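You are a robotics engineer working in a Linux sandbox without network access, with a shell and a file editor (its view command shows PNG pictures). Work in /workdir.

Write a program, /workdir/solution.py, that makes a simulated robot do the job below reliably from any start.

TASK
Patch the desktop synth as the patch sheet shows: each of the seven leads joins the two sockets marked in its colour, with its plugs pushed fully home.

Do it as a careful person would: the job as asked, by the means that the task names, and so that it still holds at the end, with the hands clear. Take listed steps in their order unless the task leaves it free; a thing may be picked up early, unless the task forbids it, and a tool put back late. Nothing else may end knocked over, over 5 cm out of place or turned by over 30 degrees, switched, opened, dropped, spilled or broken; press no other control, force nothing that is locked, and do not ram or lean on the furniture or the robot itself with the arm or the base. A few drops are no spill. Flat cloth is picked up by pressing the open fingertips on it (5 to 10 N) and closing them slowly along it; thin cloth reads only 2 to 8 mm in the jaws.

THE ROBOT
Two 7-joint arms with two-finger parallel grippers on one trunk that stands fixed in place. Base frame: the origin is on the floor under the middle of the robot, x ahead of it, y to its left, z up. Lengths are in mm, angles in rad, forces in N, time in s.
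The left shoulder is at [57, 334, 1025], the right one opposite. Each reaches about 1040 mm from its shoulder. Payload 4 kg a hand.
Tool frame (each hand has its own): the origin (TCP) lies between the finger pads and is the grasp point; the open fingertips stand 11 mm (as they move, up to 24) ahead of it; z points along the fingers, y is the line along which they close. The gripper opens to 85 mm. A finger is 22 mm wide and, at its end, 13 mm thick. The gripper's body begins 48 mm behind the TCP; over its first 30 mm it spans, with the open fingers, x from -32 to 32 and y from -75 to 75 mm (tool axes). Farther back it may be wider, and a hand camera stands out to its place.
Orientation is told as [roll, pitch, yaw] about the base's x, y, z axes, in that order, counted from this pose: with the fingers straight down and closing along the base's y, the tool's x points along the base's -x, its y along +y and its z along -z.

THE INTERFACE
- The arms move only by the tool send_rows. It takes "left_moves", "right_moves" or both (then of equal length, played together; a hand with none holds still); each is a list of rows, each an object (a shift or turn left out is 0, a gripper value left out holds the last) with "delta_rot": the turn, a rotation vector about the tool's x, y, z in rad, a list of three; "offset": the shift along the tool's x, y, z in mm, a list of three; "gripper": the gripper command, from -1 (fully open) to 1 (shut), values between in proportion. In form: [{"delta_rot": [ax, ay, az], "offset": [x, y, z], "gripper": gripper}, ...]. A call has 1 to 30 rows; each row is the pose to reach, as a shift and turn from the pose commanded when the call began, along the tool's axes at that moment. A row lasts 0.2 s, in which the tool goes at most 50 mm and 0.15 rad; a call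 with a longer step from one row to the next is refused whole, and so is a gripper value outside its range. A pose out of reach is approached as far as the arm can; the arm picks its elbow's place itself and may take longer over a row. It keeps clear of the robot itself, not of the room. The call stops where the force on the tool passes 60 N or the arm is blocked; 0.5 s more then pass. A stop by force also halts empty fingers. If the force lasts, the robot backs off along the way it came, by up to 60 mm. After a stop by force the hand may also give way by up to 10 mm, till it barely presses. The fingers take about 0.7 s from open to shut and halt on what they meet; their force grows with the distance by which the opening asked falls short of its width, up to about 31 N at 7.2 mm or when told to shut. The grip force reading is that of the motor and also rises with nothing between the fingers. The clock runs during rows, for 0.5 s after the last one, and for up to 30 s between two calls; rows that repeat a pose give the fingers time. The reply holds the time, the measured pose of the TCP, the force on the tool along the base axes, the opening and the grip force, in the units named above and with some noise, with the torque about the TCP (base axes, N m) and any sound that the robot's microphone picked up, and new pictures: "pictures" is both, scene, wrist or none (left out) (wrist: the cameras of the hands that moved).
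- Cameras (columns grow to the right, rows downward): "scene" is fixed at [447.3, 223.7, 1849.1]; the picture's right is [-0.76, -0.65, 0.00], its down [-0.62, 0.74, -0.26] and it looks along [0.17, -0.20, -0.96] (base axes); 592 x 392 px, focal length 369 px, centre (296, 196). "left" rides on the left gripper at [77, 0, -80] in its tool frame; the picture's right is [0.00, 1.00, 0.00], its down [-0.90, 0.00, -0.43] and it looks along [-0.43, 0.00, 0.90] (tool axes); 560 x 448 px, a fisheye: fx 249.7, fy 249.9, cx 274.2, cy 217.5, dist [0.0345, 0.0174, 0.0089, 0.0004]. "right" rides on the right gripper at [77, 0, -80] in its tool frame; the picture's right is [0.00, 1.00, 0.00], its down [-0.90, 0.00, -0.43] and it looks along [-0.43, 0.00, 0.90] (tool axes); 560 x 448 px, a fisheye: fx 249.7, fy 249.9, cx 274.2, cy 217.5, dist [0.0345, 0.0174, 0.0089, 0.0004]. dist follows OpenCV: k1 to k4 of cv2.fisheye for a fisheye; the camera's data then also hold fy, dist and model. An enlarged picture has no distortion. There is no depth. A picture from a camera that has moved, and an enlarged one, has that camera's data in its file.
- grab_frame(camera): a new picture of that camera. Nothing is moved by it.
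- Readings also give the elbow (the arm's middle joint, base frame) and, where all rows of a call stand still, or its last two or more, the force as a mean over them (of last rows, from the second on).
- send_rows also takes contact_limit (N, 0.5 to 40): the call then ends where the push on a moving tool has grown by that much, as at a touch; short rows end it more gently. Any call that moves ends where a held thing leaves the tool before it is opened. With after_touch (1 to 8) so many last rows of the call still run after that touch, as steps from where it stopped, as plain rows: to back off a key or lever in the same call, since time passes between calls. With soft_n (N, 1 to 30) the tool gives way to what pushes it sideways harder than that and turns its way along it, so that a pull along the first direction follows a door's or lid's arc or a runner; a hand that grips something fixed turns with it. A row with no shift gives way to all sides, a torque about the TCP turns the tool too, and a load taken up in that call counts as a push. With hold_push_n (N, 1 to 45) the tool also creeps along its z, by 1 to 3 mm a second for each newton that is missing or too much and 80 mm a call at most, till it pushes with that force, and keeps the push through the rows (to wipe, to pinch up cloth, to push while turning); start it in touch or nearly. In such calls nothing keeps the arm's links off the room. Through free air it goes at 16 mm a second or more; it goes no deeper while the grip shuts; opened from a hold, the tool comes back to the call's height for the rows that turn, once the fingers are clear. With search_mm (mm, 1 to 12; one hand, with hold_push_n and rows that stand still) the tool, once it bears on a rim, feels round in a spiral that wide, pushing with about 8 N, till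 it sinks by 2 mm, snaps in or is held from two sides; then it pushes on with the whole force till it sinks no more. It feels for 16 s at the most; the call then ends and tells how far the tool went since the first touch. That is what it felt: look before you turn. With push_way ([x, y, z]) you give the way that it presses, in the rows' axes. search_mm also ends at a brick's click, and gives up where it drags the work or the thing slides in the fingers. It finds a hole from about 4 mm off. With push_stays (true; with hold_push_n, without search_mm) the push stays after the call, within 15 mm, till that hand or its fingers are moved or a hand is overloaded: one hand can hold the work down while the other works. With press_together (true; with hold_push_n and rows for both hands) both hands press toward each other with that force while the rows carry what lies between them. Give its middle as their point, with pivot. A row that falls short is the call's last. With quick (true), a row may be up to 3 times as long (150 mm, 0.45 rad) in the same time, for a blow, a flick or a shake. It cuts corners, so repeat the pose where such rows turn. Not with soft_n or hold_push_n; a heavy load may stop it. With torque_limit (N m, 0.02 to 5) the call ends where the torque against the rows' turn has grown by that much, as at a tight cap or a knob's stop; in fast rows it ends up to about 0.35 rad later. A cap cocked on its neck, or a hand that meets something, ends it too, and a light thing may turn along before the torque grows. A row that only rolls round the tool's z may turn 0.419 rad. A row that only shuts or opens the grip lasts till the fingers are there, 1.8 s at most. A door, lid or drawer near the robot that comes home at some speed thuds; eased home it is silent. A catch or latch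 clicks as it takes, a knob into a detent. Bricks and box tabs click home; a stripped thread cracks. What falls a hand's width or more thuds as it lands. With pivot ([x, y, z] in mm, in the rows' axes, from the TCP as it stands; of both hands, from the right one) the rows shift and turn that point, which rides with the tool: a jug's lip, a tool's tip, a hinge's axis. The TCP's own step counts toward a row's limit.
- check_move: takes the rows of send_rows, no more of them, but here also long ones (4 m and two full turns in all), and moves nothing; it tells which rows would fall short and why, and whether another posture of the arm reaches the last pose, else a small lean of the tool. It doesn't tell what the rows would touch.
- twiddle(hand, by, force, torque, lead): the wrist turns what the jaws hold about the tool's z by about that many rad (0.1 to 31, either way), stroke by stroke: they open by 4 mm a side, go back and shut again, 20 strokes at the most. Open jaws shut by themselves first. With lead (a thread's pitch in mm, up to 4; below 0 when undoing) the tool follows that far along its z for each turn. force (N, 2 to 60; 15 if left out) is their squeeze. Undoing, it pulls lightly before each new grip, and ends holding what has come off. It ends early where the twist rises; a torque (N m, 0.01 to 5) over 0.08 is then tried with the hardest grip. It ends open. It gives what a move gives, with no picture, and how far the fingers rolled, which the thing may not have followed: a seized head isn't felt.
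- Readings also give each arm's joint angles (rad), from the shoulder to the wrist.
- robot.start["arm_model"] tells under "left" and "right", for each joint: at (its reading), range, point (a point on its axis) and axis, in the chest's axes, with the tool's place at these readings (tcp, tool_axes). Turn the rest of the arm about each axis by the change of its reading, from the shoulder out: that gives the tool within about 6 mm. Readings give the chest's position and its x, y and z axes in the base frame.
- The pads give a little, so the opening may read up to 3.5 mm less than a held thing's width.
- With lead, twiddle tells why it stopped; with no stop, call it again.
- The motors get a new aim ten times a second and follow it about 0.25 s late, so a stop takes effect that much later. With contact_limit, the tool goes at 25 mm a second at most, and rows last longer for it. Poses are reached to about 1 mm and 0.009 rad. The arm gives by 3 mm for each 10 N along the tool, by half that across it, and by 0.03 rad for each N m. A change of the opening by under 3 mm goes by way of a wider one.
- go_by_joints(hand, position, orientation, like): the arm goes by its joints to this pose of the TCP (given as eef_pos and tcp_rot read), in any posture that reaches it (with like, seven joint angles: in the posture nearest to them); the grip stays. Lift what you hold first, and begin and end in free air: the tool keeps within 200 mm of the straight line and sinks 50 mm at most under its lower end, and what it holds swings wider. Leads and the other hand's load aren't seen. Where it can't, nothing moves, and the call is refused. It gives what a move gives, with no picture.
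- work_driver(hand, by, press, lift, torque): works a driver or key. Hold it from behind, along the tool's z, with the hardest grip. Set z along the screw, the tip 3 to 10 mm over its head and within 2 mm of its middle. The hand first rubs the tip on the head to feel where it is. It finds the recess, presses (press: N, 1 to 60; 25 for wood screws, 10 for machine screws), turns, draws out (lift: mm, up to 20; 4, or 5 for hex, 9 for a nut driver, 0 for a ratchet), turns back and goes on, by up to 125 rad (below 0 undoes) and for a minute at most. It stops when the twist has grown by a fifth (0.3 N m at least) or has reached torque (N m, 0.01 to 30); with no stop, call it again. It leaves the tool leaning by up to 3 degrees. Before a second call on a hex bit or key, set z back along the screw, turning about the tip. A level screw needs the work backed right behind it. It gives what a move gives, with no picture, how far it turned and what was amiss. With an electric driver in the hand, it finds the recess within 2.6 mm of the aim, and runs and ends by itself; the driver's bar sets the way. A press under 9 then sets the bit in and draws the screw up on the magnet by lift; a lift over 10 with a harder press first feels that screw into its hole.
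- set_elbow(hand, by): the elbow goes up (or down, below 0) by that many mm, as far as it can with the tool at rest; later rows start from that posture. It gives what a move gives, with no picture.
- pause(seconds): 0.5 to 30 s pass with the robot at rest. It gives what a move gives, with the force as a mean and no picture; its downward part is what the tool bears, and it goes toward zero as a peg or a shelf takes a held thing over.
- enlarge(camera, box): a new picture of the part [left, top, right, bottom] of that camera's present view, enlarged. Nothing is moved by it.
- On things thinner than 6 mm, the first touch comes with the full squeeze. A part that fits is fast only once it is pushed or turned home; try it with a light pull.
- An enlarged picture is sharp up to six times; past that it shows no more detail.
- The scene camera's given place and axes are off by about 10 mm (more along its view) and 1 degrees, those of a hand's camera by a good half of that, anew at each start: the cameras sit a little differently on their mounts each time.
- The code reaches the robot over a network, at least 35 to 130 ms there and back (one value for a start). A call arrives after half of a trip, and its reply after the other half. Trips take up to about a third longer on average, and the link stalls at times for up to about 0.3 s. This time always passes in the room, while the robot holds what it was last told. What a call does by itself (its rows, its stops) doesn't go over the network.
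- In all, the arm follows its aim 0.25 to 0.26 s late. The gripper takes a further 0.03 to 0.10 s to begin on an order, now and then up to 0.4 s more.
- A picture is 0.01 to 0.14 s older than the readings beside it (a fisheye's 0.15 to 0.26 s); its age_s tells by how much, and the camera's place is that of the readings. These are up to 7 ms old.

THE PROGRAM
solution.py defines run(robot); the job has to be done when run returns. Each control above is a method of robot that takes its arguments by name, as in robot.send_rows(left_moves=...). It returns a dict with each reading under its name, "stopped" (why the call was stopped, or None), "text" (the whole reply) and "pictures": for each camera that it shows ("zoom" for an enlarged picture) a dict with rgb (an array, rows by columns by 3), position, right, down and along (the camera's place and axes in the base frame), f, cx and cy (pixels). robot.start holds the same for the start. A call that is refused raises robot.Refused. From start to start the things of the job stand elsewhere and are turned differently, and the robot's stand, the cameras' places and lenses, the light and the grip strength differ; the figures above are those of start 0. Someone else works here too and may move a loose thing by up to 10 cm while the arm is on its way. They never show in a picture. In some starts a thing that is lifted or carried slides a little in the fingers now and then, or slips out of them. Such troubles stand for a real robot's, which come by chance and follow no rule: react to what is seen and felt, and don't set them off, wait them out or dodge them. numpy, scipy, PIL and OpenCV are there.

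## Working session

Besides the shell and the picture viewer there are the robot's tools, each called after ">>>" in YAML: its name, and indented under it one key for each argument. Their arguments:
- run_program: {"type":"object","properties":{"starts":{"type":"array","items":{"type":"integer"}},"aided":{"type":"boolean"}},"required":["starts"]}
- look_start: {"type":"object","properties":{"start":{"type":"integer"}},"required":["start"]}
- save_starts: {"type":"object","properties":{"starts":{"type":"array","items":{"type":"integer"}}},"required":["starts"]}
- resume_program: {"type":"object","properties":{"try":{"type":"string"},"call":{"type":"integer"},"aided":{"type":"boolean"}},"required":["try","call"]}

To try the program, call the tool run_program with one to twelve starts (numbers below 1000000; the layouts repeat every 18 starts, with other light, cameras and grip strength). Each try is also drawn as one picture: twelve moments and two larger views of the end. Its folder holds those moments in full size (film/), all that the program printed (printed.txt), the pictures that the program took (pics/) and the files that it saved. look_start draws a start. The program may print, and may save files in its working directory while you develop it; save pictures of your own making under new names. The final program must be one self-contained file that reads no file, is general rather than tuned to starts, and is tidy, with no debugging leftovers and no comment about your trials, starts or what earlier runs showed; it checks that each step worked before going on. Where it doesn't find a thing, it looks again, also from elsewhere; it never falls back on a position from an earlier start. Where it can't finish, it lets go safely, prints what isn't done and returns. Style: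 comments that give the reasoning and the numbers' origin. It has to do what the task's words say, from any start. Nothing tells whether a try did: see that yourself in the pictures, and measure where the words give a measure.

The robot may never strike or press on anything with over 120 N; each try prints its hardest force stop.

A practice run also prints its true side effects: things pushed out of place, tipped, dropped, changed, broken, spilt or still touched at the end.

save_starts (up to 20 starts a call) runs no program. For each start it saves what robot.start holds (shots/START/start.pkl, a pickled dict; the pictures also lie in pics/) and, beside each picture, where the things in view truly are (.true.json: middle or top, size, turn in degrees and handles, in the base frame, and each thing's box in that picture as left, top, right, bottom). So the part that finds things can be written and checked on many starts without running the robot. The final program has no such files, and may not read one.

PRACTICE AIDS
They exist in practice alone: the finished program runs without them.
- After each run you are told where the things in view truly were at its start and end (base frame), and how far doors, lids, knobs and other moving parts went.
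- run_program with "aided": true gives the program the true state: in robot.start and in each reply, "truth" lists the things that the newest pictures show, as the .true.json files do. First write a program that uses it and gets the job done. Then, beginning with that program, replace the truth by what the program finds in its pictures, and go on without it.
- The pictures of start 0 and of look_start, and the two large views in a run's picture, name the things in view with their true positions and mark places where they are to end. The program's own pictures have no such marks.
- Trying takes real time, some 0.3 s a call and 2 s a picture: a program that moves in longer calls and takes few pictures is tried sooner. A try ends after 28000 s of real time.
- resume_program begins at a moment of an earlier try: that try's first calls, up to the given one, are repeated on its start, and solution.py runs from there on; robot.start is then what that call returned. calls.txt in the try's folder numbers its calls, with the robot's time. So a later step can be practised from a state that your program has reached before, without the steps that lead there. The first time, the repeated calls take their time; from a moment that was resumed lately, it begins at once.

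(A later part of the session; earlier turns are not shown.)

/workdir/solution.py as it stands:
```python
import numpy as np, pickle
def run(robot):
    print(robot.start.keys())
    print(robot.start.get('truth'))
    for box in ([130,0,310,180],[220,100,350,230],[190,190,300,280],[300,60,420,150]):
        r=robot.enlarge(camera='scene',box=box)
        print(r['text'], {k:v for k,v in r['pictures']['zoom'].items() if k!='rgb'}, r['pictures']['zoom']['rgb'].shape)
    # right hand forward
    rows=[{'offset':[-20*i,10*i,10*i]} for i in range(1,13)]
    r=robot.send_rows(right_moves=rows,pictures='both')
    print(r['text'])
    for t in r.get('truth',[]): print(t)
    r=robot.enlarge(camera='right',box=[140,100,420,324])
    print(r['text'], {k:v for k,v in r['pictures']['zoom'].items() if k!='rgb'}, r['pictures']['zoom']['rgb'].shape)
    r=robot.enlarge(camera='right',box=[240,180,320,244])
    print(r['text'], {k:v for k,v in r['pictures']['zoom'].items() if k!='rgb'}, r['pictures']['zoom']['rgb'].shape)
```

>>> run_program:
  starts: [0]
  aided: true

```text
start 0: the program ran to its end; ended at 4 s after 7 calls; force stops 0; side effects: none; picture: runs/002_start0/film.png
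truly, at the start (base frame, mm): red synth lead middle [798.0, 206.0, 747.0]; red synth plug middle [699.0, 175.0, 748.0], turned -64.0 degrees; red synth plug middle [703.0, 236.0, 747.0], turned -93.0 degrees; yellow synth lead middle [587.0, -139.0, 743.0]; yellow synth plug middle [551.0, -46.0, 747.0], turned 174.0 degrees; yellow synth plug middle [594.0, -39.0, 747.0], turned 68.0 degrees; white synth lead middle [831.0, -365.0, 743.0]; white synth plug middle [733.0, -385.0, 747.0], turned -96.0 degrees; white synth plug middle [734.0, -341.0, 747.0], turned 93.0 degrees; green synth lead middle [692.0, -317.0, 743.0]; green synth plug middle [596.0, -353.0, 747.0], turned -95.0 degrees; green synth plug middle [595.0, -309.0, 747.0], turned 125.0 degrees; blue synth lead middle [733.0, 456.0, 743.0]; blue synth plug middle [657.0, 391.0, 747.0], turned -83.0 degrees; blue synth plug middle [636.0, 430.0, 747.0], turned 135.0 degrees; orange synth lead middle [664.0, -422.0, 743.0]
truly, at the end (base frame, mm): red synth lead middle [798.0, 206.0, 747.0]; red synth plug middle [699.0, 175.0, 748.0], turned -64.0 degrees; red synth plug middle [703.0, 236.0, 747.0], turned -93.0 degrees; yellow synth lead middle [587.0, -139.0, 743.0]; yellow synth plug middle [551.0, -46.0, 747.0], turned 174.0 degrees; yellow synth plug middle [594.0, -39.0, 747.0], turned 68.0 degrees; white synth lead middle [831.0, -365.0, 743.0]; white synth plug middle [733.0, -385.0, 747.0], turned -96.0 degrees; white synth plug middle [734.0, -341.0, 747.0], turned 93.0 degrees; green synth lead middle [692.0, -317.0, 743.0]; green synth plug middle [596.0, -353.0, 747.0], turned -95.0 degrees; green synth plug middle [595.0, -309.0, 747.0], turned 125.0 degrees; blue synth lead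 middle [733.0, 456.0, 743.0]; blue synth plug middle [657.0, 391.0, 747.0], turned -83.0 degrees; blue synth plug middle [636.0, 430.0, 747.0], turned 135.0 degrees; orange synth lead middle [664.0, -422.0, 743.0]
synth plug', 'centre': [551.0, -46.0, 747.0], 'size': [14.0, 14.0, 76.0], 'yaw': 174.0, 'tilt': 90, 'foot_top_z': [740.0, 754.0]}
{'name': 'yellow synth plug', 'centre': [594.0, -39.0, 747.0], 'size': [14.0, 14.0, 76.0], 'yaw': 68.0, 'tilt': 90, 'foot_top_z': [740.0, 754.0]}
{'name': 'white synth lead', 'centre': [831.0, -365.0, 743.0], 'corners': [[875.0, -345.0, 742.0], [770.0, -342.0, 747.0], [769.0, -386.0, 747.0], [873.0, -386.0, 742.0]], 'top_z': 747.0}
{'name': 'white synth plug', 'centre': [733.0, -385.0, 747.0], 'size': [14.0, 14.0, 76.0], 'yaw': -96.0, 'tilt': 90, 'foot_top_z': [740.0, 754.0]}
{'name': 'white synth plug', 'centre': [734.0, -341.0, 747.0], 'size': [14.0, 14.0, 76.0], 'yaw': 93.0, 'tilt': 90, 'foot_top_z': [740.0, 754.0]}
{'name': 'green synth lead', 'centre': [692.0, -317.0, 743.0], 'corners': [[732.0, -287.0, 742.0], [630.0, -308.0, 747.0], [632.0, -352.0, 747.0], [738.0, -323.0, 742.0]], 'top_z': 747.0}
{'name': 'green synth plug', 'centre': [596.0, -353.0, 747.0], 'size': [14.0, 14.0, 76.0], 'yaw': -95.0, 'tilt': 90, 'foot_top_z': [740.0, 754.0]}
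{'name': 'green synth plug', 'centre': [595.0, -309.0, 747.0], 'size': [14.0, 14.0, 76.0], 'yaw': 125.0, 'tilt': 90, 'foot_top_z': [740.0, 754.0]}
{'name': 'blue synth lead', 'centre': [733.0, 456.0, 743.0], 'corners': [[761.0, 493.0, 742.0], [668.0, 446.0, 747.0], [689.0, 407.0, 747.0], [779.0, 463.0, 742.0]], 'top_z': 747.0}
{'name': 'blue synth plug', 'centre': [657.0, 391.0, 747.0], 'size': [14.0, 14.0, 76.0], 'yaw': -83.0, 'tilt': 90, 'foot_top_z': [740.0, 754.0]}
{'name': 'blue synth plug', 'centre': [636.0, 430.0, 747.0], 'size': [14.0, 14.0, 76.0], 'yaw': 135.0, 'tilt': 90, 'foot_top_z': [740.0, 754.0]}
{'name': 'orange synth lead', 'centre': [664.0, -422.0, 743.0], 'corners': [[697.0, -385.0, 742.0], [599.0, -431.0, 747.0], [620.0, -470.0, 747.0], [711.0, -419.0, 742.0]], 'top_z': 747.0}
1.68 times; it has an f, cx and cy of its own {'position': array([ 580.9,  -70.4, 1033.2]), 'right': array([1.0e-04, 1.0e+00, 2.2e-03]), 'down': array([ 0.9021, -0.001 ,  0.4315]), 'along': array([ 0.4315,  0.002 , -0.9021]), 'f': 420.6, 'cx': 265.7, 'cy': 292.3, 'age_s': 0.19} (560, 560, 3)
6.89 times; it has an f, cx and cy of its own {'position': array([ 580.8,  -70.3, 1033. ]), 'right': array([-1.0e-04,  1.0e+00,  2.2e-03]), 'down': array([ 9.021e-01, -9.000e-04,  4.315e-01]), 'along': array([ 0.4315,  0.0021, -0.9021]), 'f': 1720.0, 'cx': 238.7, 'cy': 318.4, 'age_s': 0.186} (560, 560, 3)
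```

```bash
cd /workdir; ls -R runs/002_start0; cat runs/002_start0/calls.txt; cat runs/002_start0/printed.txt | cut -c1-400 | head -60
```

```text
runs/002_start0:
calls.txt
film
film.png
pics
printed.txt
solution.py

runs/002_start0/film:
00_0s.png
01_0s.png
02_0s.png
03_4s.png
04_4s.png
05_4s.png
06_4s.png
07_4s.png
08_4s.png
09_4s.png
10_4s.png
11_4s.png

runs/002_start0/pics:
000_left.json
000_left.png
000_right.json
000_right.png
000_scene.json
000_scene.png
001_zoom.json
001_zoom.png
002_zoom.json
002_zoom.png
003_zoom.json
003_zoom.png
004_zoom.json
004_zoom.png
005_right.json
005_right.png
005_scene.json
005_scene.png
006_zoom.json
006_zoom.png
007_zoom.json
007_zoom.png
1 0.1 s enlarge
2 0.2 s enlarge
3 0.4 s enlarge
4 0.5 s enlarge
5 3.7 s send_rows
6 3.8 s enlarge
7 4.0 s enlarge
dict_keys(['stopped', 'text', 'time', 'left_eef_pos', 'left_tcp_rot', 'left_wrist_force', 'left_torque', 'left_width', 'left_grasp_force', 'left_joint angles', 'left_elbow', 'right_eef_pos', 'right_tcp_rot', 'right_wrist_force', 'right_torque', 'right_width', 'right_grasp_force', 'right_joint angles', 'right_elbow', 'chest position', 'chest axes', 'truth', 'pictures', 'arm_model'])
[{'name': 'red synth lead', 'centre': [798.0, 206.0, 747.0], 'corners': [[841.0, 223.0, 744.0], [739.0, 234.0, 747.0], [735.0, 179.0, 751.0], [844.0, 188.0, 750.0]], 'top_z': 752.0}, {'name': 'red synth plug', 'centre': [699.0, 175.0, 748.0], 'size': [14.0, 14.0, 76.0], 'yaw': -64.0, 'tilt': 84, 'foot_top_z': [735.0, 760.0]}, {'name': 'red synth plug', 'centre': [703.0, 236.0, 747.0], 'size': [14.
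2.18 times; it has an f, cx and cy of its own {'position': array([ 447.3,  223.7, 1849.1]), 'right': array([-0.7627, -0.6468,  0.    ]), 'down': array([-0.6238,  0.7355, -0.2644]), 'along': array([ 0.171 , -0.2016, -0.9644]), 'f': 803.2, 'cx': 461.5, 'cy': 426.8, 'age_s': 0.018} (392, 592, 3)
3.02 times; it has an f, cx and cy of its own {'position': array([ 447.3,  223.7, 1849.1]), 'right': array([-0.7627, -0.6468,  0.    ]), 'down': array([-0.6238,  0.7355, -0.2644]), 'along': array([ 0.171 , -0.2016, -0.9644]), 'f': 1112.1, 'cx': 329.2, 'cy': 289.5, 'age_s': 0.034} (392, 592, 3)
4.36 times; it has an f, cx and cy of its own {'position': array([ 447.3,  223.7, 1849.1]), 'right': array([-0.7627, -0.6468,  0.    ]), 'down': array([-0.6238,  0.7355, -0.2644]), 'along': array([ 0.171 , -0.2016, -0.9644]), 'f': 1606.4, 'cx': 518.1, 'cy': 26.1, 'age_s': 0.031} (392, 592, 3)
4.36 times; it has an f, cx and cy of its own {'position': array([ 447.3,  223.7, 1849.1]), 'right': array([-0.7627, -0.6468,  0.    ]), 'down': array([-0.6238,  0.7355, -0.2644]), 'along': array([ 0.171 , -0.2016, -0.9644]), 'f': 1606.4, 'cx': 17.2, 'cy': 592.4, 'age_s': 0.017} (392, 592, 3)
time: 3.7
left_eef_pos: [412.4, 203.0, 1105.8]
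left_tcp_rot: [0.0, 0.0, 0.0]
left_wrist_force: [-0.2, 0.6, -0.1]
left_torque: [0.01, 0.01, 0.0]
left_width: 85.1
left_grasp_force: 0.0
left_joint angles: [-0.585, 0.457, -1.44, 1.48, 0.454, 1.593, 2.314]
left_elbow: [205.0, 436.9, 1405.3]
right_eef_pos: [658.0, -70.7, 952.1]
right_tcp_rot: [0.0, 0.0, 0.0]
right_wrist_force: [0.1, -0.9, -0.3]
right_torque: [0.01, 0.01, 0.0]
right_width: 85.0
right_grasp_force: 0.0
right_joint angles: [0.229, 1.0, -0.653, 0.667, 0.536, 1.581, 2.527]
right_elbow: [402.2, -256.7, 1253.3]
right joints allow a turn about the tool's z of: [5.934, -0.524]
chest position: [0.1, 0.3, 1024.9]
chest axes: [[1.0, 0.0001, 0.0], [-0.0001, 1.0, 0.0], [0.0, 0.0, 1.0]]
{'name': 'red synth lead', 'centre': [798.0, 206.0, 747.0], 'corners': [[841.0, 223.0, 744.0], [739.0, 234.0, 747.0], [735.0, 179.0, 751.0], [844.0, 188.0, 750.0]], 'top_z': 752.0}
{'name': 'red synth plug', 'centre': [699.0, 175.0, 748.0], 'size': [14.0, 14.0, 76.0], 'yaw': -64.0, 'tilt': 84, 'foot_top_z': [735.0, 760.0]}
{'name': 'red synth plug', 'centre': [703.0, 236.0, 747.0], 'size': [14.0, 14.0, 76.0], 'yaw': -93.0, 'tilt': 90, 'foot_top_z': [739.0, 755.0]}
{'name': 'yellow synth lead', 'centre': [587.0, -139.0, 743.0], 'corners': [[600.0, -75.0, 747.0], [556.0, -82.0, 747.0], [575.0, -184.0, 742.0], [611.0, -182.0, 742.0]], 'top_z': 747.0}
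{'name': 'yellow synth plug', 'centre': [551.0, -46.0, 747.0], 'size': [14.0, 14.0, 76.0], 'yaw': 174.0, 'tilt': 90, 'foot_top_z': [740.0, 754.0]}
{'name': 'yellow synth plug', 'centre': [594.0, -39.0, 747.0], 'size': [14.0, 14.0, 76.0], 'yaw': 68.0, 'tilt': 90, 'foot_top_z': [740.0, 754.0]}
{'name': 'white synth lead', 'centre': [831.0, -365.0, 743.0], 'corners': [[875.0, -345.0, 742.0], [770.0, -342.0, 747.0], [769.0, -386.0, 747.0], [873.0, -386.0, 742.0]], 'top_z': 747.0}
{'name': 'white synth plug', 'centre': [733.0, -385.0, 747.0], 'size': [14.0, 14.0, 76.0], 'yaw': -96.0, 'tilt': 90, 'foot_top_z': [740.0, 754.0]}
{'name': 'white synth plug', 'centre': [734.0, -341.0, 747.0], 'size': [14.0, 14.0, 76.0], 'yaw': 93.0, 'tilt': 90, 'foot_top_z': [740.0, 754.0]}
{'name': 'green synth lead', 'centre': [692.0, -317.0, 743.0], 'corners': [[732.0, -287.0, 742.0], [630.0, -308.0, 747.0], [632.0, -352.0, 747.0], [738.0, -323.0, 742.0]], 'top_z': 747.0}
{'name': 'green synth plug', 'centre': [596.0, -353.0, 747.0], 'size': [14.0, 14.0, 76.0], 'yaw': -95.0, 'tilt': 90, 'foot_top_z': [740.0, 754.0]}
{'name': 'green synth plug', 'centre': [595.0, -309.0, 747.0], 'size': [14.0, 14.0, 76.0], 'yaw': 125.0, 'tilt': 90, 'foot_top_z': [740.0, 754.0]}
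{'name': 'blue synth lead', 'centre': [733.0, 456.0, 743.0], 'corners': [[761.0, 493.0, 742.0], [668.0, 446.0, 747.0], [689.0, 407.0, 747.0], [779.0, 463.0, 742.0]], 'top_z': 747.0}
{'name': 'blue synth plug', 'centre': [657.0, 391.0, 747.0], 'size': [14.0, 14.0, 76.0], 'yaw': -83.0, 'tilt': 90, 'foot_top_z': [740.0, 754.0]}
{'name': 'blue synth plug', 'centre': [636.0, 430.0, 747.0], 'size': [14.0, 14.0, 76.0], 'yaw': 135.0, 'tilt': 90, 'foot_top_z': [740.0, 754.0]}
{'name': 'orange synth lead', 'centre': [664.0, -422.0, 743.0], 'corners': [[697.0, -385.0, 742.0], [599.0, -431.0, 747.0], [620.0, -470.0, 747.0], [711.0, -419.0, 742.0]], 'top_z': 747.0}
1.68 times; it has an f, cx and cy of its own {'position': array([ 580.9,  -70.4, 1033.2]), 'right': array([1.0e-04, 1.0e+00, 2.2e-03]), 'down': array([ 0.9021, -0.001 ,  0.4315]), 'along': array([ 0.4315,  0.002 , -0.9021]), 'f': 420.6, 'cx': 265.7, 'cy': 292.3, 'age_s': 0.19} (560, 560, 3)
6.89 times; it has an f, cx and cy of its own {'position': array([ 580.8,  -70.3, 1033. ]), 'right': array([-1.0e-04,  1.0e+00,  2.2e-03]), 'down': array([ 9.021e-01, -9.000e-04,  4.315e-01]), 'along': array([ 0.4315,  0.0021, -0.9021]), 'f': 1720.0, 'cx': 238.7, 'cy': 318.4, 'age_s': 0.186} (560, 560, 3)
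```

View /workdir/runs/002_start0/film.png

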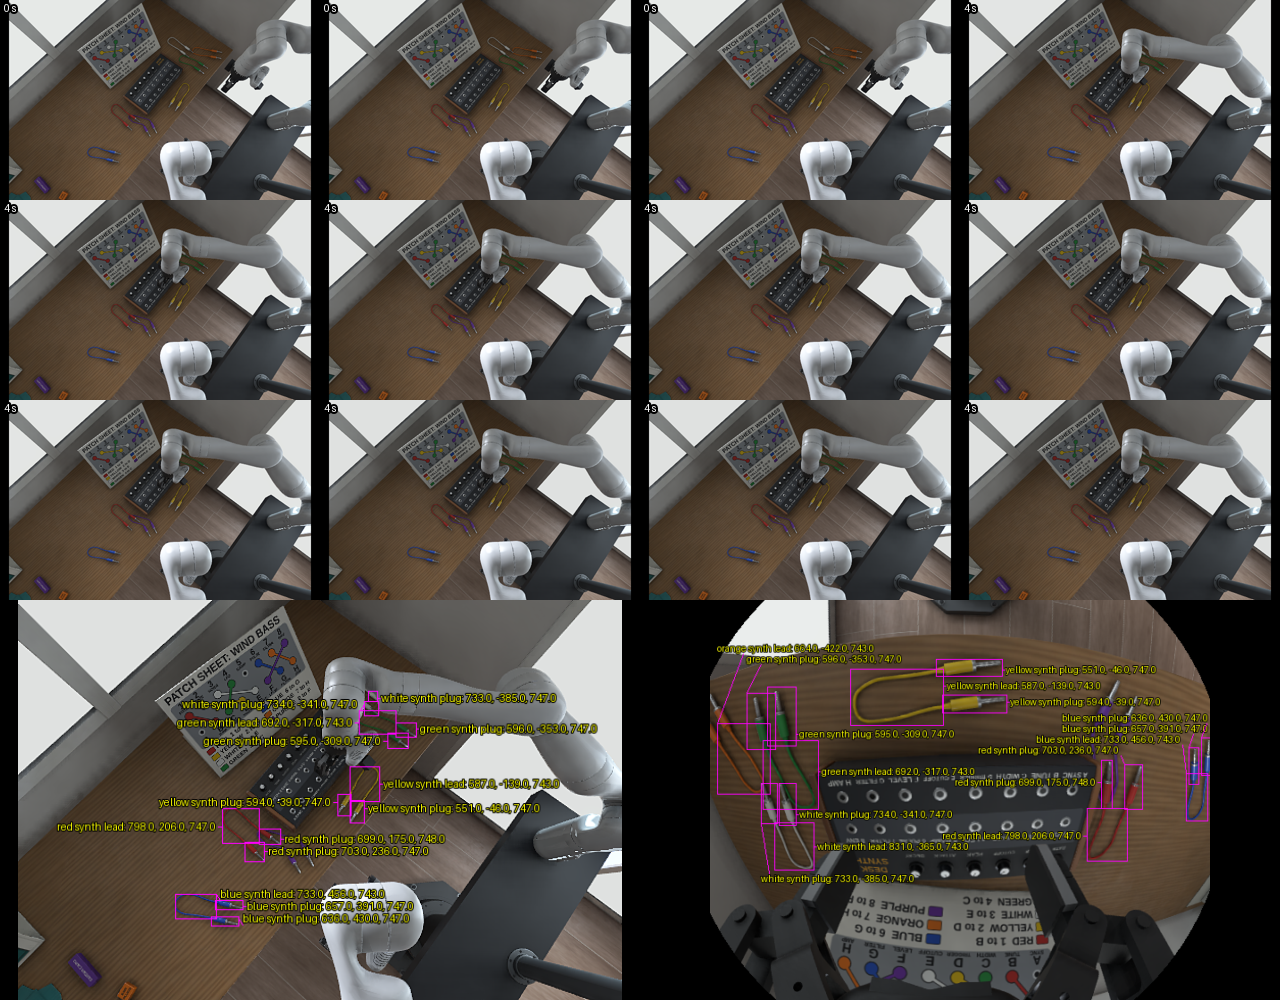

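```bash
cd /workdir/runs/002_start0/pics; python3 -c "
import cv2,numpy as np
ims=[cv2.imread(f'00{i}_zoom.png') for i in (1,2,3,4)]
cv2.imwrite('/workdir/v/a.png',np.vstack([np.hstack(ims[:2]),np.hstack(ims[2:])]))
a=cv2.imread('005_right.png'); a=np.vstack([a,np.zeros((112,560,3),np.uint8)])
cv2.imwrite('/workdir/v/b.png',np.hstack([a,cv2.imread('006_zoom.png'),cv2.imread('007_zoom.png')]))
"
```

```text
(no output)
```

View /workdir/v/a.png

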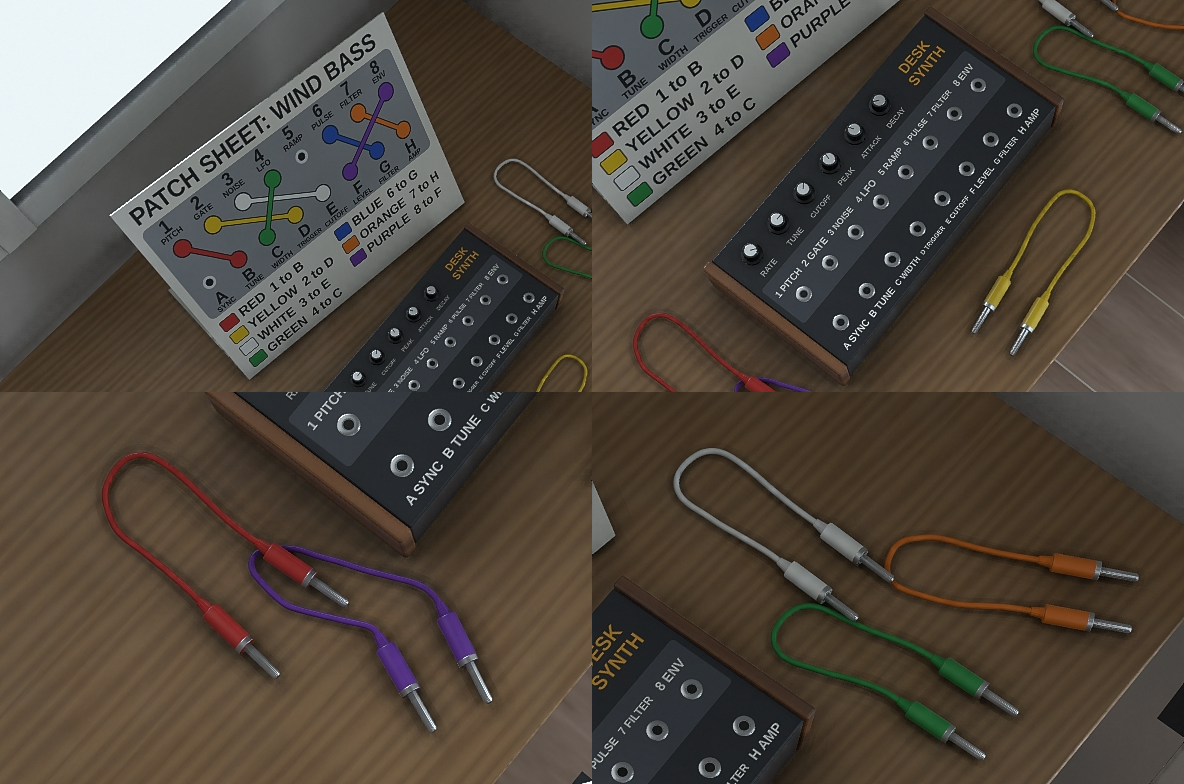

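View /workdir/v/b.png

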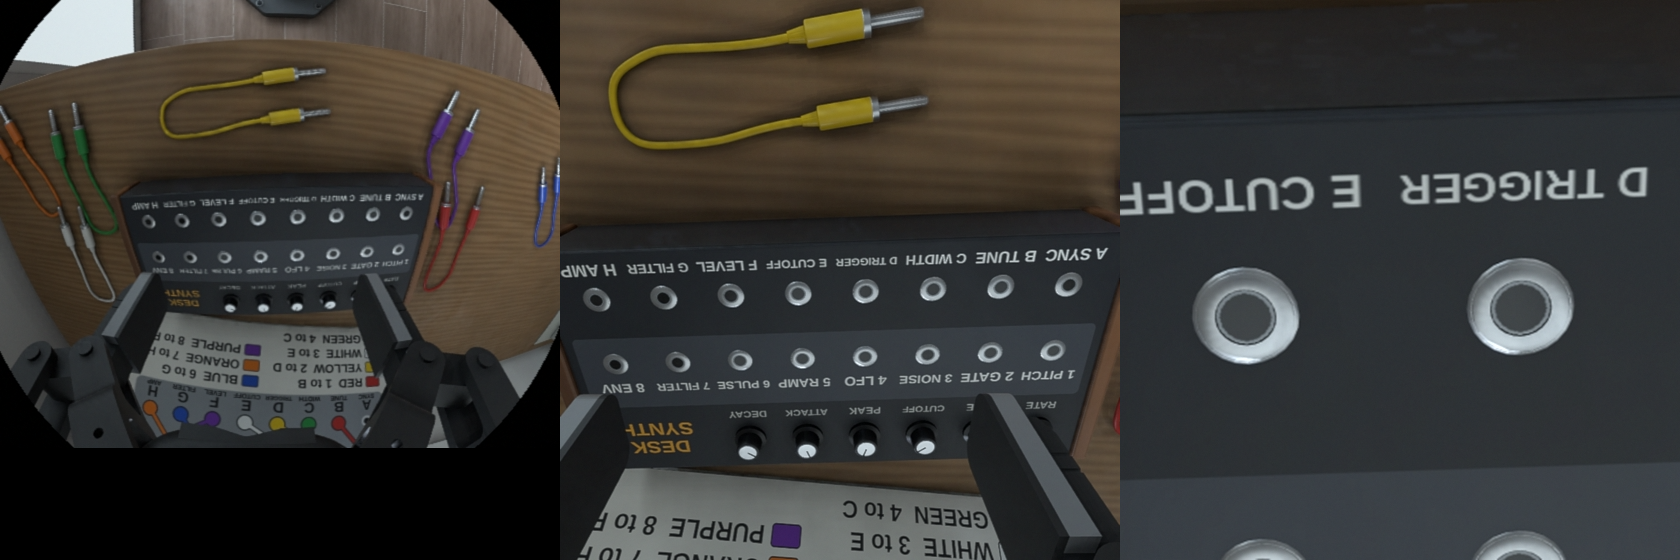

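```bash
mkdir -p /workdir/dev; cd /workdir/dev; cat > lib0.py <<'EOF'
import numpy as np, cv2, pickle, time
from scipy.spatial.transform import Rotation as Rot
R0=np.diag([-1.,1.,-1.])
def unit(v):
    v=np.asarray(v,float); return v/np.linalg.norm(v)
def rotv(v): return Rot.from_rotvec(np.asarray(v,float)).as_matrix()
def frame(z,x):
    z=unit(z); x=np.asarray(x,float); x=unit(x-z*(x@z)); return np.column_stack([x,np.cross(z,x),z])
def gcmd(w): return float(np.clip(1-2*w/85.,-1,1))
class Rob:
    def __init__(s,robot):
        s.r=robot; s.st=dict(robot.start); s.n=0
    def upd(s,r):
        s.st.update({k:v for k,v in r.items() if k!='pictures'}); return r
    def pose(s,h):
        return np.array(s.st[h+'_eef_pos'],float), Rot.from_euler('xyz',s.st[h+'_tcp_rot']).as_matrix()@R0
    def rows(s,h,p,R,step=35,rstep=0.12,n=None):
        p0,Ra=s.pose(h)
        if R is None: R=Ra
        d=Ra.T@(np.asarray(p,float)-p0); w=Rot.from_matrix(Ra.T@R).as_rotvec()
        if n is None: n=int(max(1,np.ceil(np.linalg.norm(d)/step),np.ceil(np.linalg.norm(w)/rstep)))
        return [{'offset':(d*k/n).tolist(),'delta_rot':(w*k/n).tolist()} for k in range(1,n+1)]
    def move(s,h,p,R=None,step=35,rstep=0.12,grip=None,**kw):
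        while True:
            rows=s.rows(h,p,R,step,rstep)
            more=len(rows)>30
            rows=rows[:30]
            if grip is not None:
                for r in rows: r['gripper']=grip
            r=s.upd(s.r.send_rows(**{h+'_moves':rows},**kw))
            if r['stopped'] or not more: break
        pp,RR=s.pose(h)
        print(h,'move',np.round(p,1),'err',np.round(pp-p,1),'rot',round(float(Rot.from_matrix(RR.T@(RR if R is None else R)).magnitude()),3),'F',r[h+'_wrist_force'],'T',r[h+'_torque'],'w',r[h+'_width'],'stop',r['stopped'],'t',r['time'])
        return r
    def grip(s,h,g,**kw):
        r=s.upd(s.r.send_rows(**{h+'_moves':[{'gripper':g}]},**kw))
        print(h,'grip',round(g,2),'w',r[h+'_width'],r[h+'_grasp_force'],'F',r[h+'_wrist_force'],'stop',r['stopped'])
        return r
    def zoom(s,cam,box):
        return s.r.enlarge(camera=cam,box=[int(b) for b in box])['pictures']['zoom']
    def scene_at(s,P,half):
        c=s.r.start['pictures'].get('scene') or s.r.grab_frame(camera='scene')['pictures']['scene']
        d=np.asarray(P,float)-c['position']; z=d@c['along']
        u=c['cx']+c['f']*(d@c['right'])/z; v=c['cy']+c['f']*(d@c['down'])/z; k=c['f']*half/z
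        return s.zoom('scene',[max(0,u-k),max(0,v-k),min(592,u+k),min(392,v+k)])
def look_pose(cam_pos,target,up=(0,0,1)):
    # tool pose with its camera at cam_pos looking at target; 'up' is picture up
    a=unit(np.asarray(target,float)-cam_pos); dn=-np.asarray(up,float); dn=unit(dn-a*(dn@a)); rt=np.cross(dn,a)
    C=np.column_stack([rt,dn,a]); Ct=np.column_stack([[0,1,0],unit([-0.9024,0,-0.4309]),unit([-0.4309,0,0.9024])])
    R=C@Ct.T
    return np.asarray(cam_pos,float)-R@np.array([77,0,-80.]),R
EOF
cat > mont.py <<'EOF'
import sys,cv2,numpy as np
# mont.py out cols scale files...
out,cols,sc=sys.argv[1],int(sys.argv[2]),float(sys.argv[3])
ims=[]
for f in sys.argv[4:]:
    i=cv2.imread(f); i=cv2.resize(i,None,fx=sc,fy=sc,interpolation=cv2.INTER_AREA if sc<1 else cv2.INTER_CUBIC)
    i=np.clip(255*(i/255.)**0.8,0,255).astype(np.uint8)
    cv2.putText(i,f.split('/')[-1][:-4],(3,14),0,0.5,(0,255,255),1); ims.append(i)
H=max(i.shape[0] for i in ims); W=max(i.shape[1] for i in ims)
rows=(len(ims)+cols-1)//cols
o=np.zeros((rows*H,cols*W,3),np.uint8)
for k,i in enumerate(ims): o[k//cols*H:k//cols*H+i.shape[0],k%cols*W:k%cols*W+i.shape[1]]=i
cv2.imwrite(out,o)
EOF
cat > e1.py <<'EOF'
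def run(robot):
    r=Rob(robot); t0=time.time()
    d=unit([636-668,430-446,0]); c=np.array([636,430,747.])-12*d
    R=frame([0,0,-1],-d)
    print(robot.check_move(left_moves=r.rows('left',c+[0,0,100],R,n=8))['text'])
    R=frame([0,0,-1],d)
    r.move('left',c+[0,0,100],R,grip=gcmd(36),pictures='wrist')
    r.move('left',c+[0,0,18],R,step=15,pictures='wrist')
    r.grip('left',1,pictures='wrist')
    r.zoom('left',[174,180,374,380])
    pr,Rr=look_pose(np.array([520,0,1000.]),[640,300,880])
    r.move('right',pr,Rr,pictures='wrist')
    r.move('left',c+[0,-30,100],R,step=15)
    r.zoom('right',[130,70,430,370])
    r.move('left',c+[0,-60,200],R,step=15)
    r.zoom('right',[130,70,430,370])
    r.move('left',c+[0,-130,330],R,step=15)
    for k in range(3):
        r.zoom('right',[130,70,430,370])
    robot.pause(seconds=4)
    for k in range(2):
        r.zoom('right',[130,70,430,370])
    print(time.time()-t0)
EOF
cat lib0.py e1.py > ../solution.py
```

```text
(no output)
```

>>> run_program:
  starts: [0]

```text
start 0: the program ran to its end; ended at 23 s after 17 calls; force stops 0; side effects: synth blue lead b is still touched; picture: runs/003_start0/film.png
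truly, at the start (base frame, mm): red synth lead middle [798.0, 206.0, 747.0]; red synth plug middle [699.0, 175.0, 748.0], turned -64.0 degrees; red synth plug middle [703.0, 236.0, 747.0], turned -93.0 degrees; yellow synth lead middle [587.0, -139.0, 743.0]; yellow synth plug middle [551.0, -46.0, 747.0], turned 174.0 degrees; yellow synth plug middle [594.0, -39.0, 747.0], turned 68.0 degrees; white synth lead middle [831.0, -365.0, 743.0]; white synth plug middle [733.0, -385.0, 747.0], turned -96.0 degrees; white synth plug middle [734.0, -341.0, 747.0], turned 93.0 degrees; green synth lead middle [692.0, -317.0, 743.0]; green synth plug middle [596.0, -353.0, 747.0], turned -95.0 degrees; green synth plug middle [595.0, -309.0, 747.0], turned 125.0 degrees; blue synth lead middle [733.0, 456.0, 743.0]; blue synth plug middle [657.0, 391.0, 747.0], turned -83.0 degrees; blue synth plug middle [636.0, 430.0, 747.0], turned 135.0 degrees; orange synth lead middle [664.0, -422.0, 743.0]
truly, at the end (base frame, mm): red synth lead middle [798.0, 206.0, 747.0]; red synth plug middle [699.0, 175.0, 748.0], turned -64.0 degrees; red synth plug middle [703.0, 236.0, 747.0], turned -93.0 degrees; yellow synth lead middle [587.0, -139.0, 743.0]; yellow synth plug middle [551.0, -46.0, 747.0], turned 174.0 degrees; white synth lead middle [831.0, -365.0, 743.0]; white synth plug middle [733.0, -385.0, 747.0], turned -96.0 degrees; white synth plug middle [734.0, -341.0, 747.0], turned 93.0 degrees; green synth lead middle [692.0, -317.0, 743.0]; green synth plug middle [596.0, -353.0, 747.0], turned -95.0 degrees; green synth plug middle [595.0, -309.0, 747.0], turned 125.0 degrees; blue synth lead middle [712.0, 346.0, 963.0]; blue synth plug middle [724.0, 327.0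, 811.0], turned 176.0 degrees; blue synth plug middle [636.0, 299.0, 1058.0], turned -63.0 degrees; orange synth lead middle [664.0, -422.0, 743.0]; orange synth plug middle [588.0, -486.0, 747.0], turned -79.0 degrees
left hand would fall short: row 4, 5, 6, 7, 8 (row 4: joint 6, 7 at its end (1 is at the shoulder); short by 43.0 mm and 0.279 rad; another posture of the arm reaches the last pose)
left move [646.7 435.4 847. ] err [-0.9 -0.1  0.2] rot 0.007 F [0.4, 0.1, 0.7] T [0.01, 0.03, -0.04] w 35.9 stop None t 3.2
left move [646.7 435.4 765. ] err [ 1.2 -0.7  0.2] rot 0.006 F [-0.9, -0.1, 0.5] T [-0.01, 0.01, -0.02] w 35.9 stop None t 5.0
left grip 1 w 13.9 30.4 F [-0.4, -0.2, -0.9] stop None
right move [552.2  80.4 930.5] err [-31.4 -58.   30.7] rot 0.552 F [0.0, -0.3, -0.7] T [-0.02, 0.01, -0.02] w 85.0 stop stopped in row 17 (right hand): the arm was blocked (upper arm on something outside); the commanded pose is now the measured one t 11.2
left move [646.7 405.4 847. ] err [-1.  -0.9  0.8] rot 0.006 F [0.8, -0.2, -0.8] T [-0.04, 0.01, 0.03] w 13.9 stop None t 13.0
left move [646.7 375.4 947. ] err [-0.4  0.4 -0.7] rot 0.005 F [0.6, -0.4, -1.4] T [-0.03, -0.01, -0.04] w 13.9 stop None t 15.2
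left move [ 646.7  305.4 1077. ] err [ 1.1 -1.2  0. ] rot 0.006 F [0.3, 0.4, -1.1] T [-0.02, 0.03, -0.03] w 13.9 stop None t 18.0
53.75070118904114
```

```bash
cd /workdir; ls runs/003_start0/pics/*.png; python3 dev/mont.py v/a.png 4 0.7 $(ls runs/003_start0/pics/*.png | tail -n +4)
```

```text
runs/003_start0/pics/000_left.png
runs/003_start0/pics/000_right.png
runs/003_start0/pics/000_scene.png
runs/003_start0/pics/002_left.png
runs/003_start0/pics/003_left.png
runs/003_start0/pics/005_left.png
runs/003_start0/pics/006_zoom.png
runs/003_start0/pics/007_right.png
runs/003_start0/pics/010_zoom.png
runs/003_start0/pics/012_zoom.png
runs/003_start0/pics/015_zoom.png
runs/003_start0/pics/016_zoom.png
runs/003_start0/pics/017_zoom.png
runs/003_start0/pics/019_zoom.png
runs/003_start0/pics/021_zoom.png
```

View /workdir/v/a.png

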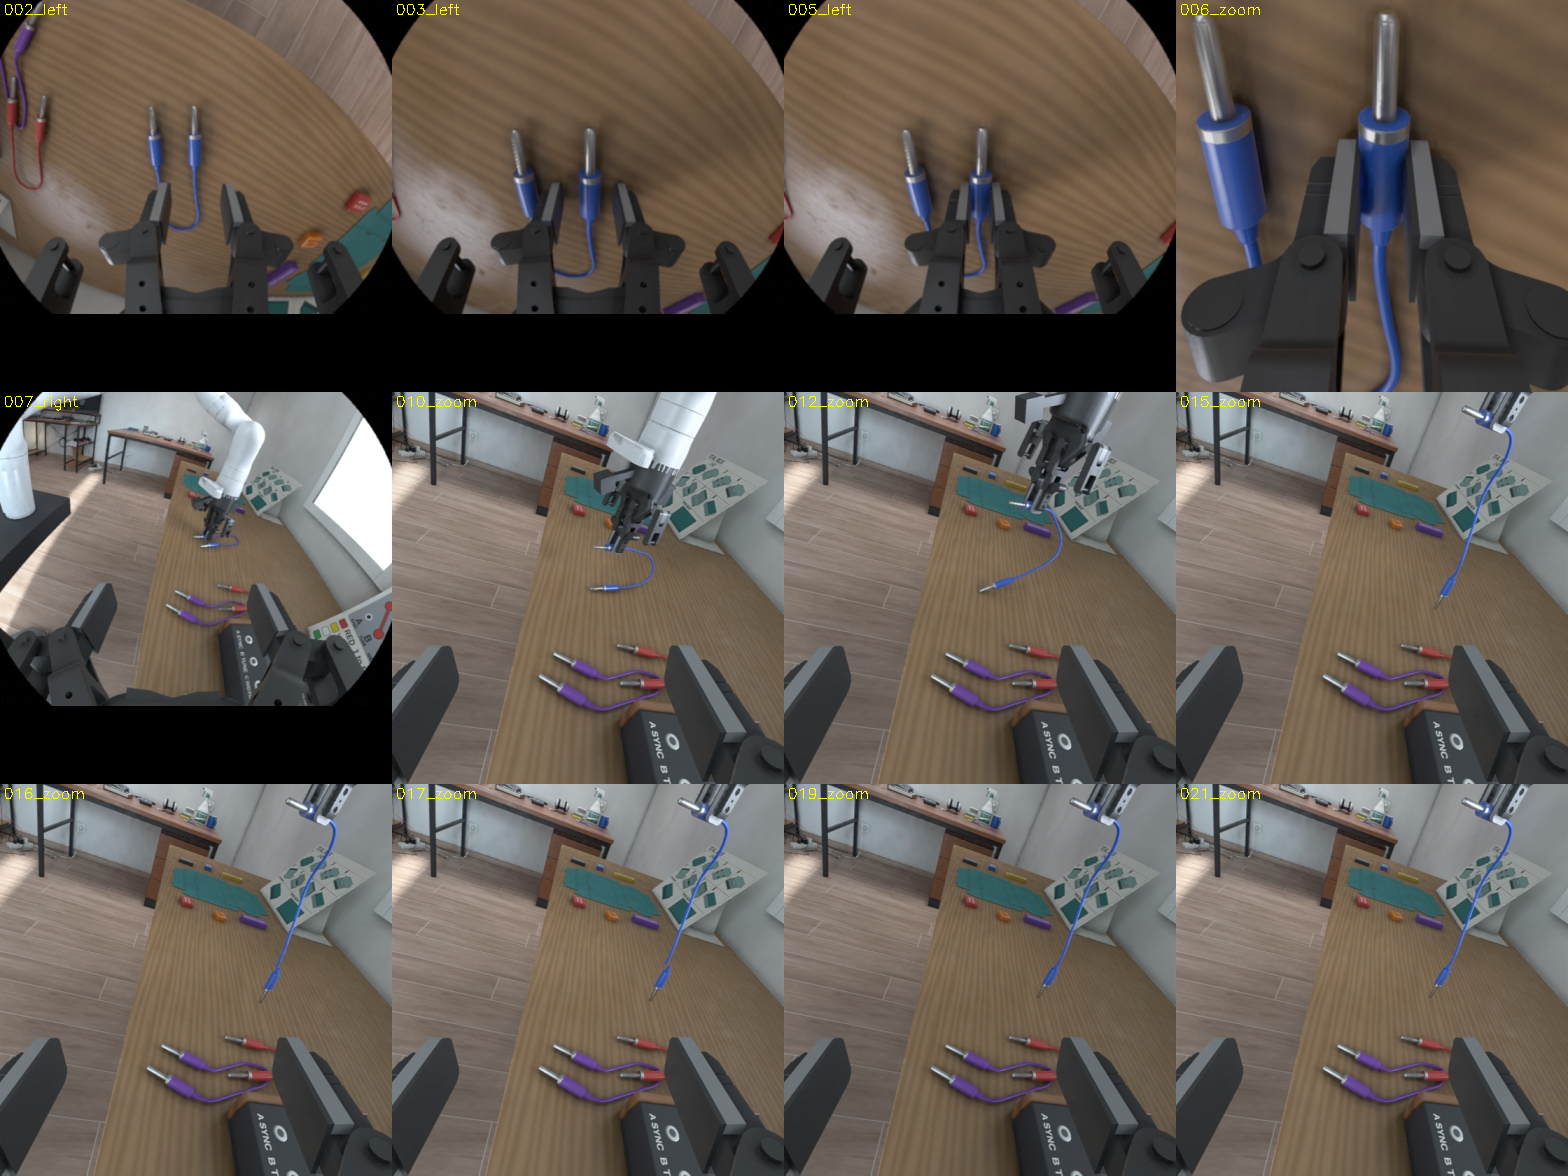

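View /workdir/runs/003_start0/film.png

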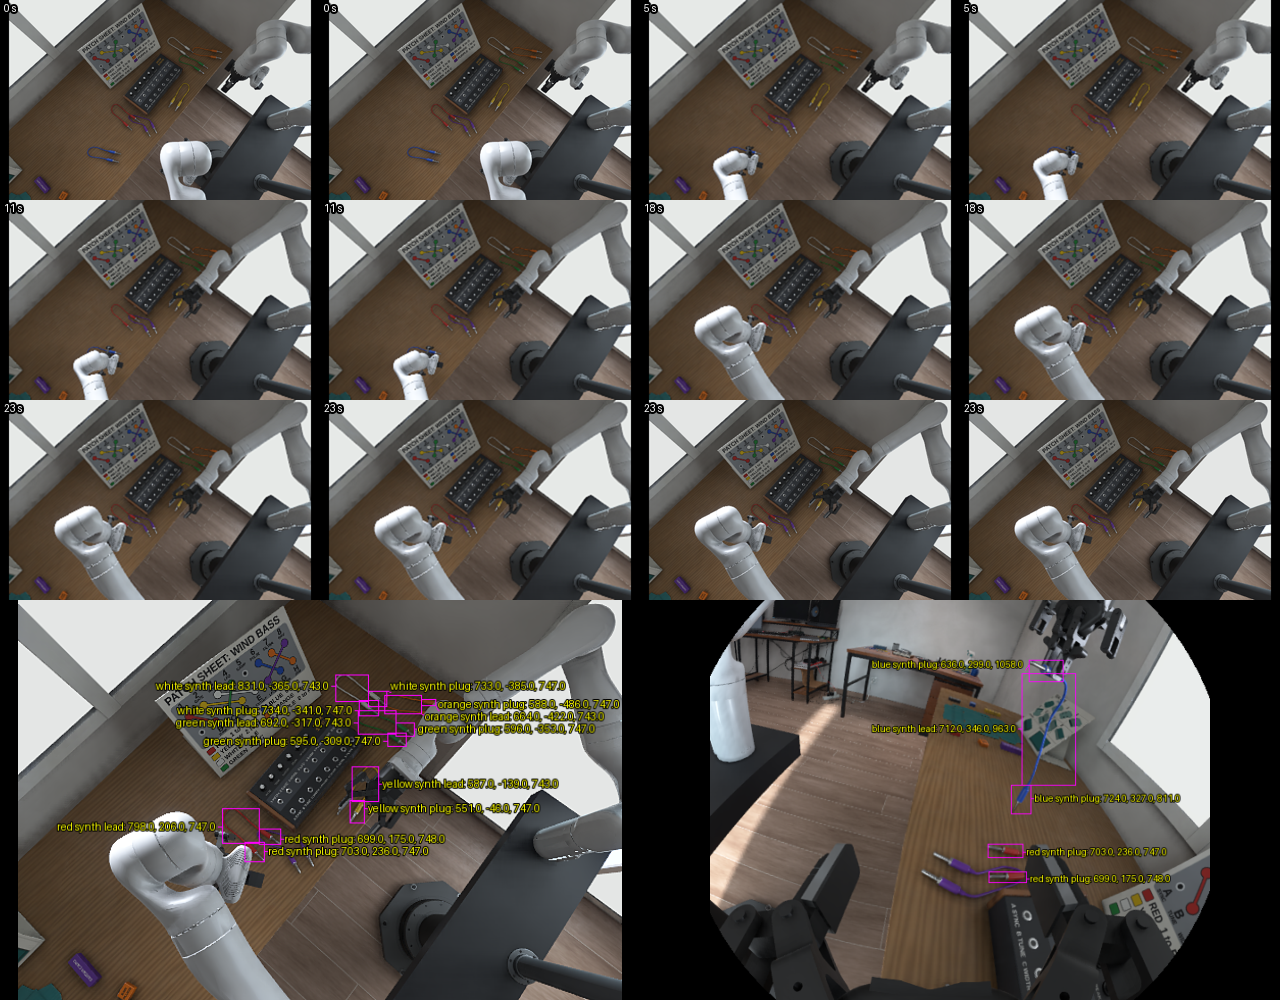

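```bash
cd /workdir; python3 -c "
import json,pickle,numpy as np
for i in range(18):
    T={}
    for c in ['scene','right','left']:
        for t in json.load(open(f'shots/{i}/pics/000_{c}.true.json'))['things']:
            T[(t['name'],tuple(t['centre']))]=t
    s=pickle.load(open(f'shots/{i}/start.pkl','rb'))
    print(i,s['chest position'],s['left_eef_pos'],s['right_eef_pos'],s['pictures']['scene']['position'],s['pictures']['scene']['f'],s['pictures']['left']['f'],s['pictures']['right']['f'])
    print('    ',' '.join(k[0][0]+'(%d,%d,%d)'%k[1] for k in T if 'plug' in k[0]), set(k[0] for k in T if 'synth ' not in k[0]))
"; python3 -c "import torch" ; python3 -c "import mujoco"; pip list 2>/dev/null | head -40; which gcc
```

```text
0 [0.1, 0.3, 1024.9] [412.4, 203.0, 1105.7] [418.9, -190.2, 1072.5] [ 447.3  223.7 1849.1] 368.8 249.7 249.7
     r(699,175,748) r(703,236,747) y(551,-46,747) y(594,-39,747) w(733,-385,747) w(734,-341,747) g(596,-353,747) g(595,-309,747) b(657,391,747) b(636,430,747) set()
1 [0.0, -0.1, 1024.9] [525.2, 139.7, 1008.8] [490.3, -234.5, 1051.1] [ 464.  -373.9 1862.6] 316.8 249.7 249.7
     r(635,144,747) r(639,187,747) y(566,-15,747) y(608,-4,747) w(583,-491,747) w(573,-449,747) g(586,-379,747) g(588,-335,747) b(593,239,747) b(580,281,747) set()
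2 [0.1, 0.1, 1024.8] [493.2, 227.8, 1058.2] [446.1, -110.9, 1058.9] [ 452.8   73.  1870.2] 444.5 249.7 249.7
     r(725,300,747) r(707,340,747) y(547,90,747) y(591,91,747) w(634,-336,747) w(641,-292,747) g(608,-255,747) g(609,-211,747) b(652,449,747) b(649,493,747) set()
3 [-0.1, 0.0, 1024.9] [420.1, 187.3, 1097.7] [418.8, -190.1, 1072.8] [ 447.7  253.3 1810.1] 348.8 249.7 249.7
     r(632,248,747) r(625,291,747) y(548,84,747) y(592,89,747) w(628,-363,747) w(623,-322,749) g(571,-237,747) g(572,-193,747) b(658,373,747) b(677,412,747) set()
4 [-0.1, 0.0, 1024.7] [515.0, 173.5, 1043.4] [476.5, -261.6, 1007.3] [ 385.2 -195.7 1874.5] 531.5 249.7 249.7
     r(712,195,747) r(722,238,747) y(548,25,747) y(591,34,747) w(625,-435,747) w(625,-391,747) g(593,-350,747) g(592,-306,747) b(719,319,747) b(702,360,747) set()
5 [0.0, 0.0, 1024.8] [488.9, 237.3, 1050.2] [439.5, -135.3, 1067.8] [ 201.4  261.7 2191.8] 538.5 249.7 249.7
     r(641,302,747) r(656,343,747) y(558,107,747) y(602,107,747) w(620,-347,747) w(621,-303,747) g(635,-256,747) g(638,-212,747) b(633,416,747) b(614,455,747) set()
6 [0.1, 0.0, 1024.9] [479.0, 256.7, 1076.0] [526.5, -134.0, 1001.1] [ 142.  -154.3 2175.2] 538.5 249.7 249.7
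     r(716,356,747) r(701,398,747) y(545,96,747) y(589,97,747) w(659,-301,747) w(662,-258,747) g(604,-217,747) g(603,-173,747) b(708,501,747) b(719,544,747) set()
7 [0.1, 0.2, 1024.9] [444.7, 312.8, 1051.3] [512.0, -182.5, 1015.1] [ 453.3  -27.5 1876.9] 459.7 249.7 249.7
     r(702,351,747) r(680,389,747) y(544,49,747) y(587,44,747) w(613,-284,747) w(616,-240,747) g(613,-203,747) g(616,-159,747) b(604,471,747) b(620,512,747) set()
8 [-0.1, 0.1, 1024.9] [476.1, 261.9, 1021.1] [413.9, -200.7, 1104.1] [ 439.4 -342.6 1820.7] 327.6 249.7 249.7
     r(652,260,747) r(650,304,747) y(556,76,747) y(599,68,747) w(598,-395,747) w(589,-358,747) g(566,-303,747) g(584,-263,747) b(689,395,747) b(677,438,747) set()
9 [-0.1, -0.1, 1024.8] [446.3, 109.7, 1100.9] [473.5, -266.6, 1026.9] [ 476.1  184.2 1837.2] 311.0 249.7 249.7
     r(653,191,747) r(658,235,747) y(550,-129,747) y(594,-124,747) w(723,-445,747) w(740,-404,747) g(600,-387,747) g(583,-347,747) b(688,319,747) b(698,361,747) set()
10 [0.2, -0.1, 1024.7] [421.3, 184.1, 1071.0] [438.4, -138.3, 1070.8] [ 457.1  253.3 1835.1] 333.4 249.7 249.7
     r(739,240,747) r(736,283,747) y(562,20,747) y(602,3,747) w(631,-399,747) w(639,-355,747) g(574,-229,747) g(587,-187,747) b(648,390,747) b(670,428,747) set()
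11 [-0.1, -0.1, 1024.7] [539.7, 319.2, 1004.8] [520.0, -156.8, 1017.4] [ 449.5  476.  2129.7] 424.5 249.7 249.7
     r(588,303,747) r(596,347,747) y(555,118,747) y(599,122,747) w(662,-344,747) w(651,-301,747) g(640,-258,747) g(637,-214,747) b(719,399,747) b(708,441,747) set()
12 [-0.1, -0.1, 1024.9] [478.3, 258.5, 1045.9] [499.7, -213.7, 1040.6] [ 420.3  184.  1863. ] 460.8 249.7 249.7
     r(692,309,747) r(689,353,747) y(555,55,747) y(599,49,747) w(676,-346,747) w(683,-302,747) g(573,-267,747) g(566,-224,747) b(601,417,747) b(614,459,747) set()
13 [-0.0, -0.0, 1024.9] [454.4, 70.4, 1085.8] [479.0, -257.1, 1024.2] [ 416.8   73.4 1814.3] 377.2 249.7 249.7
     r(576,157,747) r(583,201,747) y(576,-195,747) y(620,-192,747) w(722,-480,747) w(717,-436,747) g(576,-301,747) g(575,-257,747) b(701,245,747) b(687,286,747) set()
14 [0.2, -0.1, 1024.9] [490.4, 234.6, 1009.2] [479.2, -255.9, 1020.9] [ 381.   283.9 1866.5] 402.1 249.7 249.7
     r(622,257,747) r(619,301,747) y(552,-8,747) y(593,-24,747) w(613,-397,747) w(611,-353,747) g(569,-298,747) g(570,-254,747) b(711,406,747) b(689,444,747) set()
15 [-0.1, 0.1, 1024.7] [478.1, 258.4, 1018.4] [452.3, -83.6, 1079.7] [ 471.5  326.6 1821.5] 323.4 249.7 249.7
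     r(722,342,747) r(710,383,747) y(555,140,747) y(599,138,747) w(598,-289,747) w(592,-245,747) g(587,-202,747) g(584,-159,747) b(573,386,747) b(572,430,747) set()
16 [-0.1, -0.0, 1024.9] [496.4, 221.7, 1061.1] [432.0, -157.3, 1051.2] [ 449.   -33.9 1888.1] 441.2 249.7 249.7
     r(669,353,747) r(669,397,747) y(556,22,747) y(596,41,747) w(607,-294,747) w(605,-250,747) g(572,-172,747) g(570,-128,747) b(708,466,747) b(736,500,747) set()
17 [-0.1, -0.0, 1024.9] [513.9, 177.0, 1010.3] [477.9, -258.9, 1044.4] [ 241.7 -227.4 2232.3] 538.5 249.7 249.7
     r(568,209,747) r(574,252,747) y(548,-45,747) y(591,-53,747) w(573,-443,747) w(577,-399,747) g(616,-360,747) g(621,-317,747) b(729,328,747) b(709,367,747) set()Traceback (most recent call last):
  File "<string>", line 1, in <module>
    import torch
ModuleNotFoundError: No module named 'torch'
which: no gcc in (/usr/local/sbin:/usr/local/bin:/usr/sbin:/usr/bin:/sbin:/bin)
```

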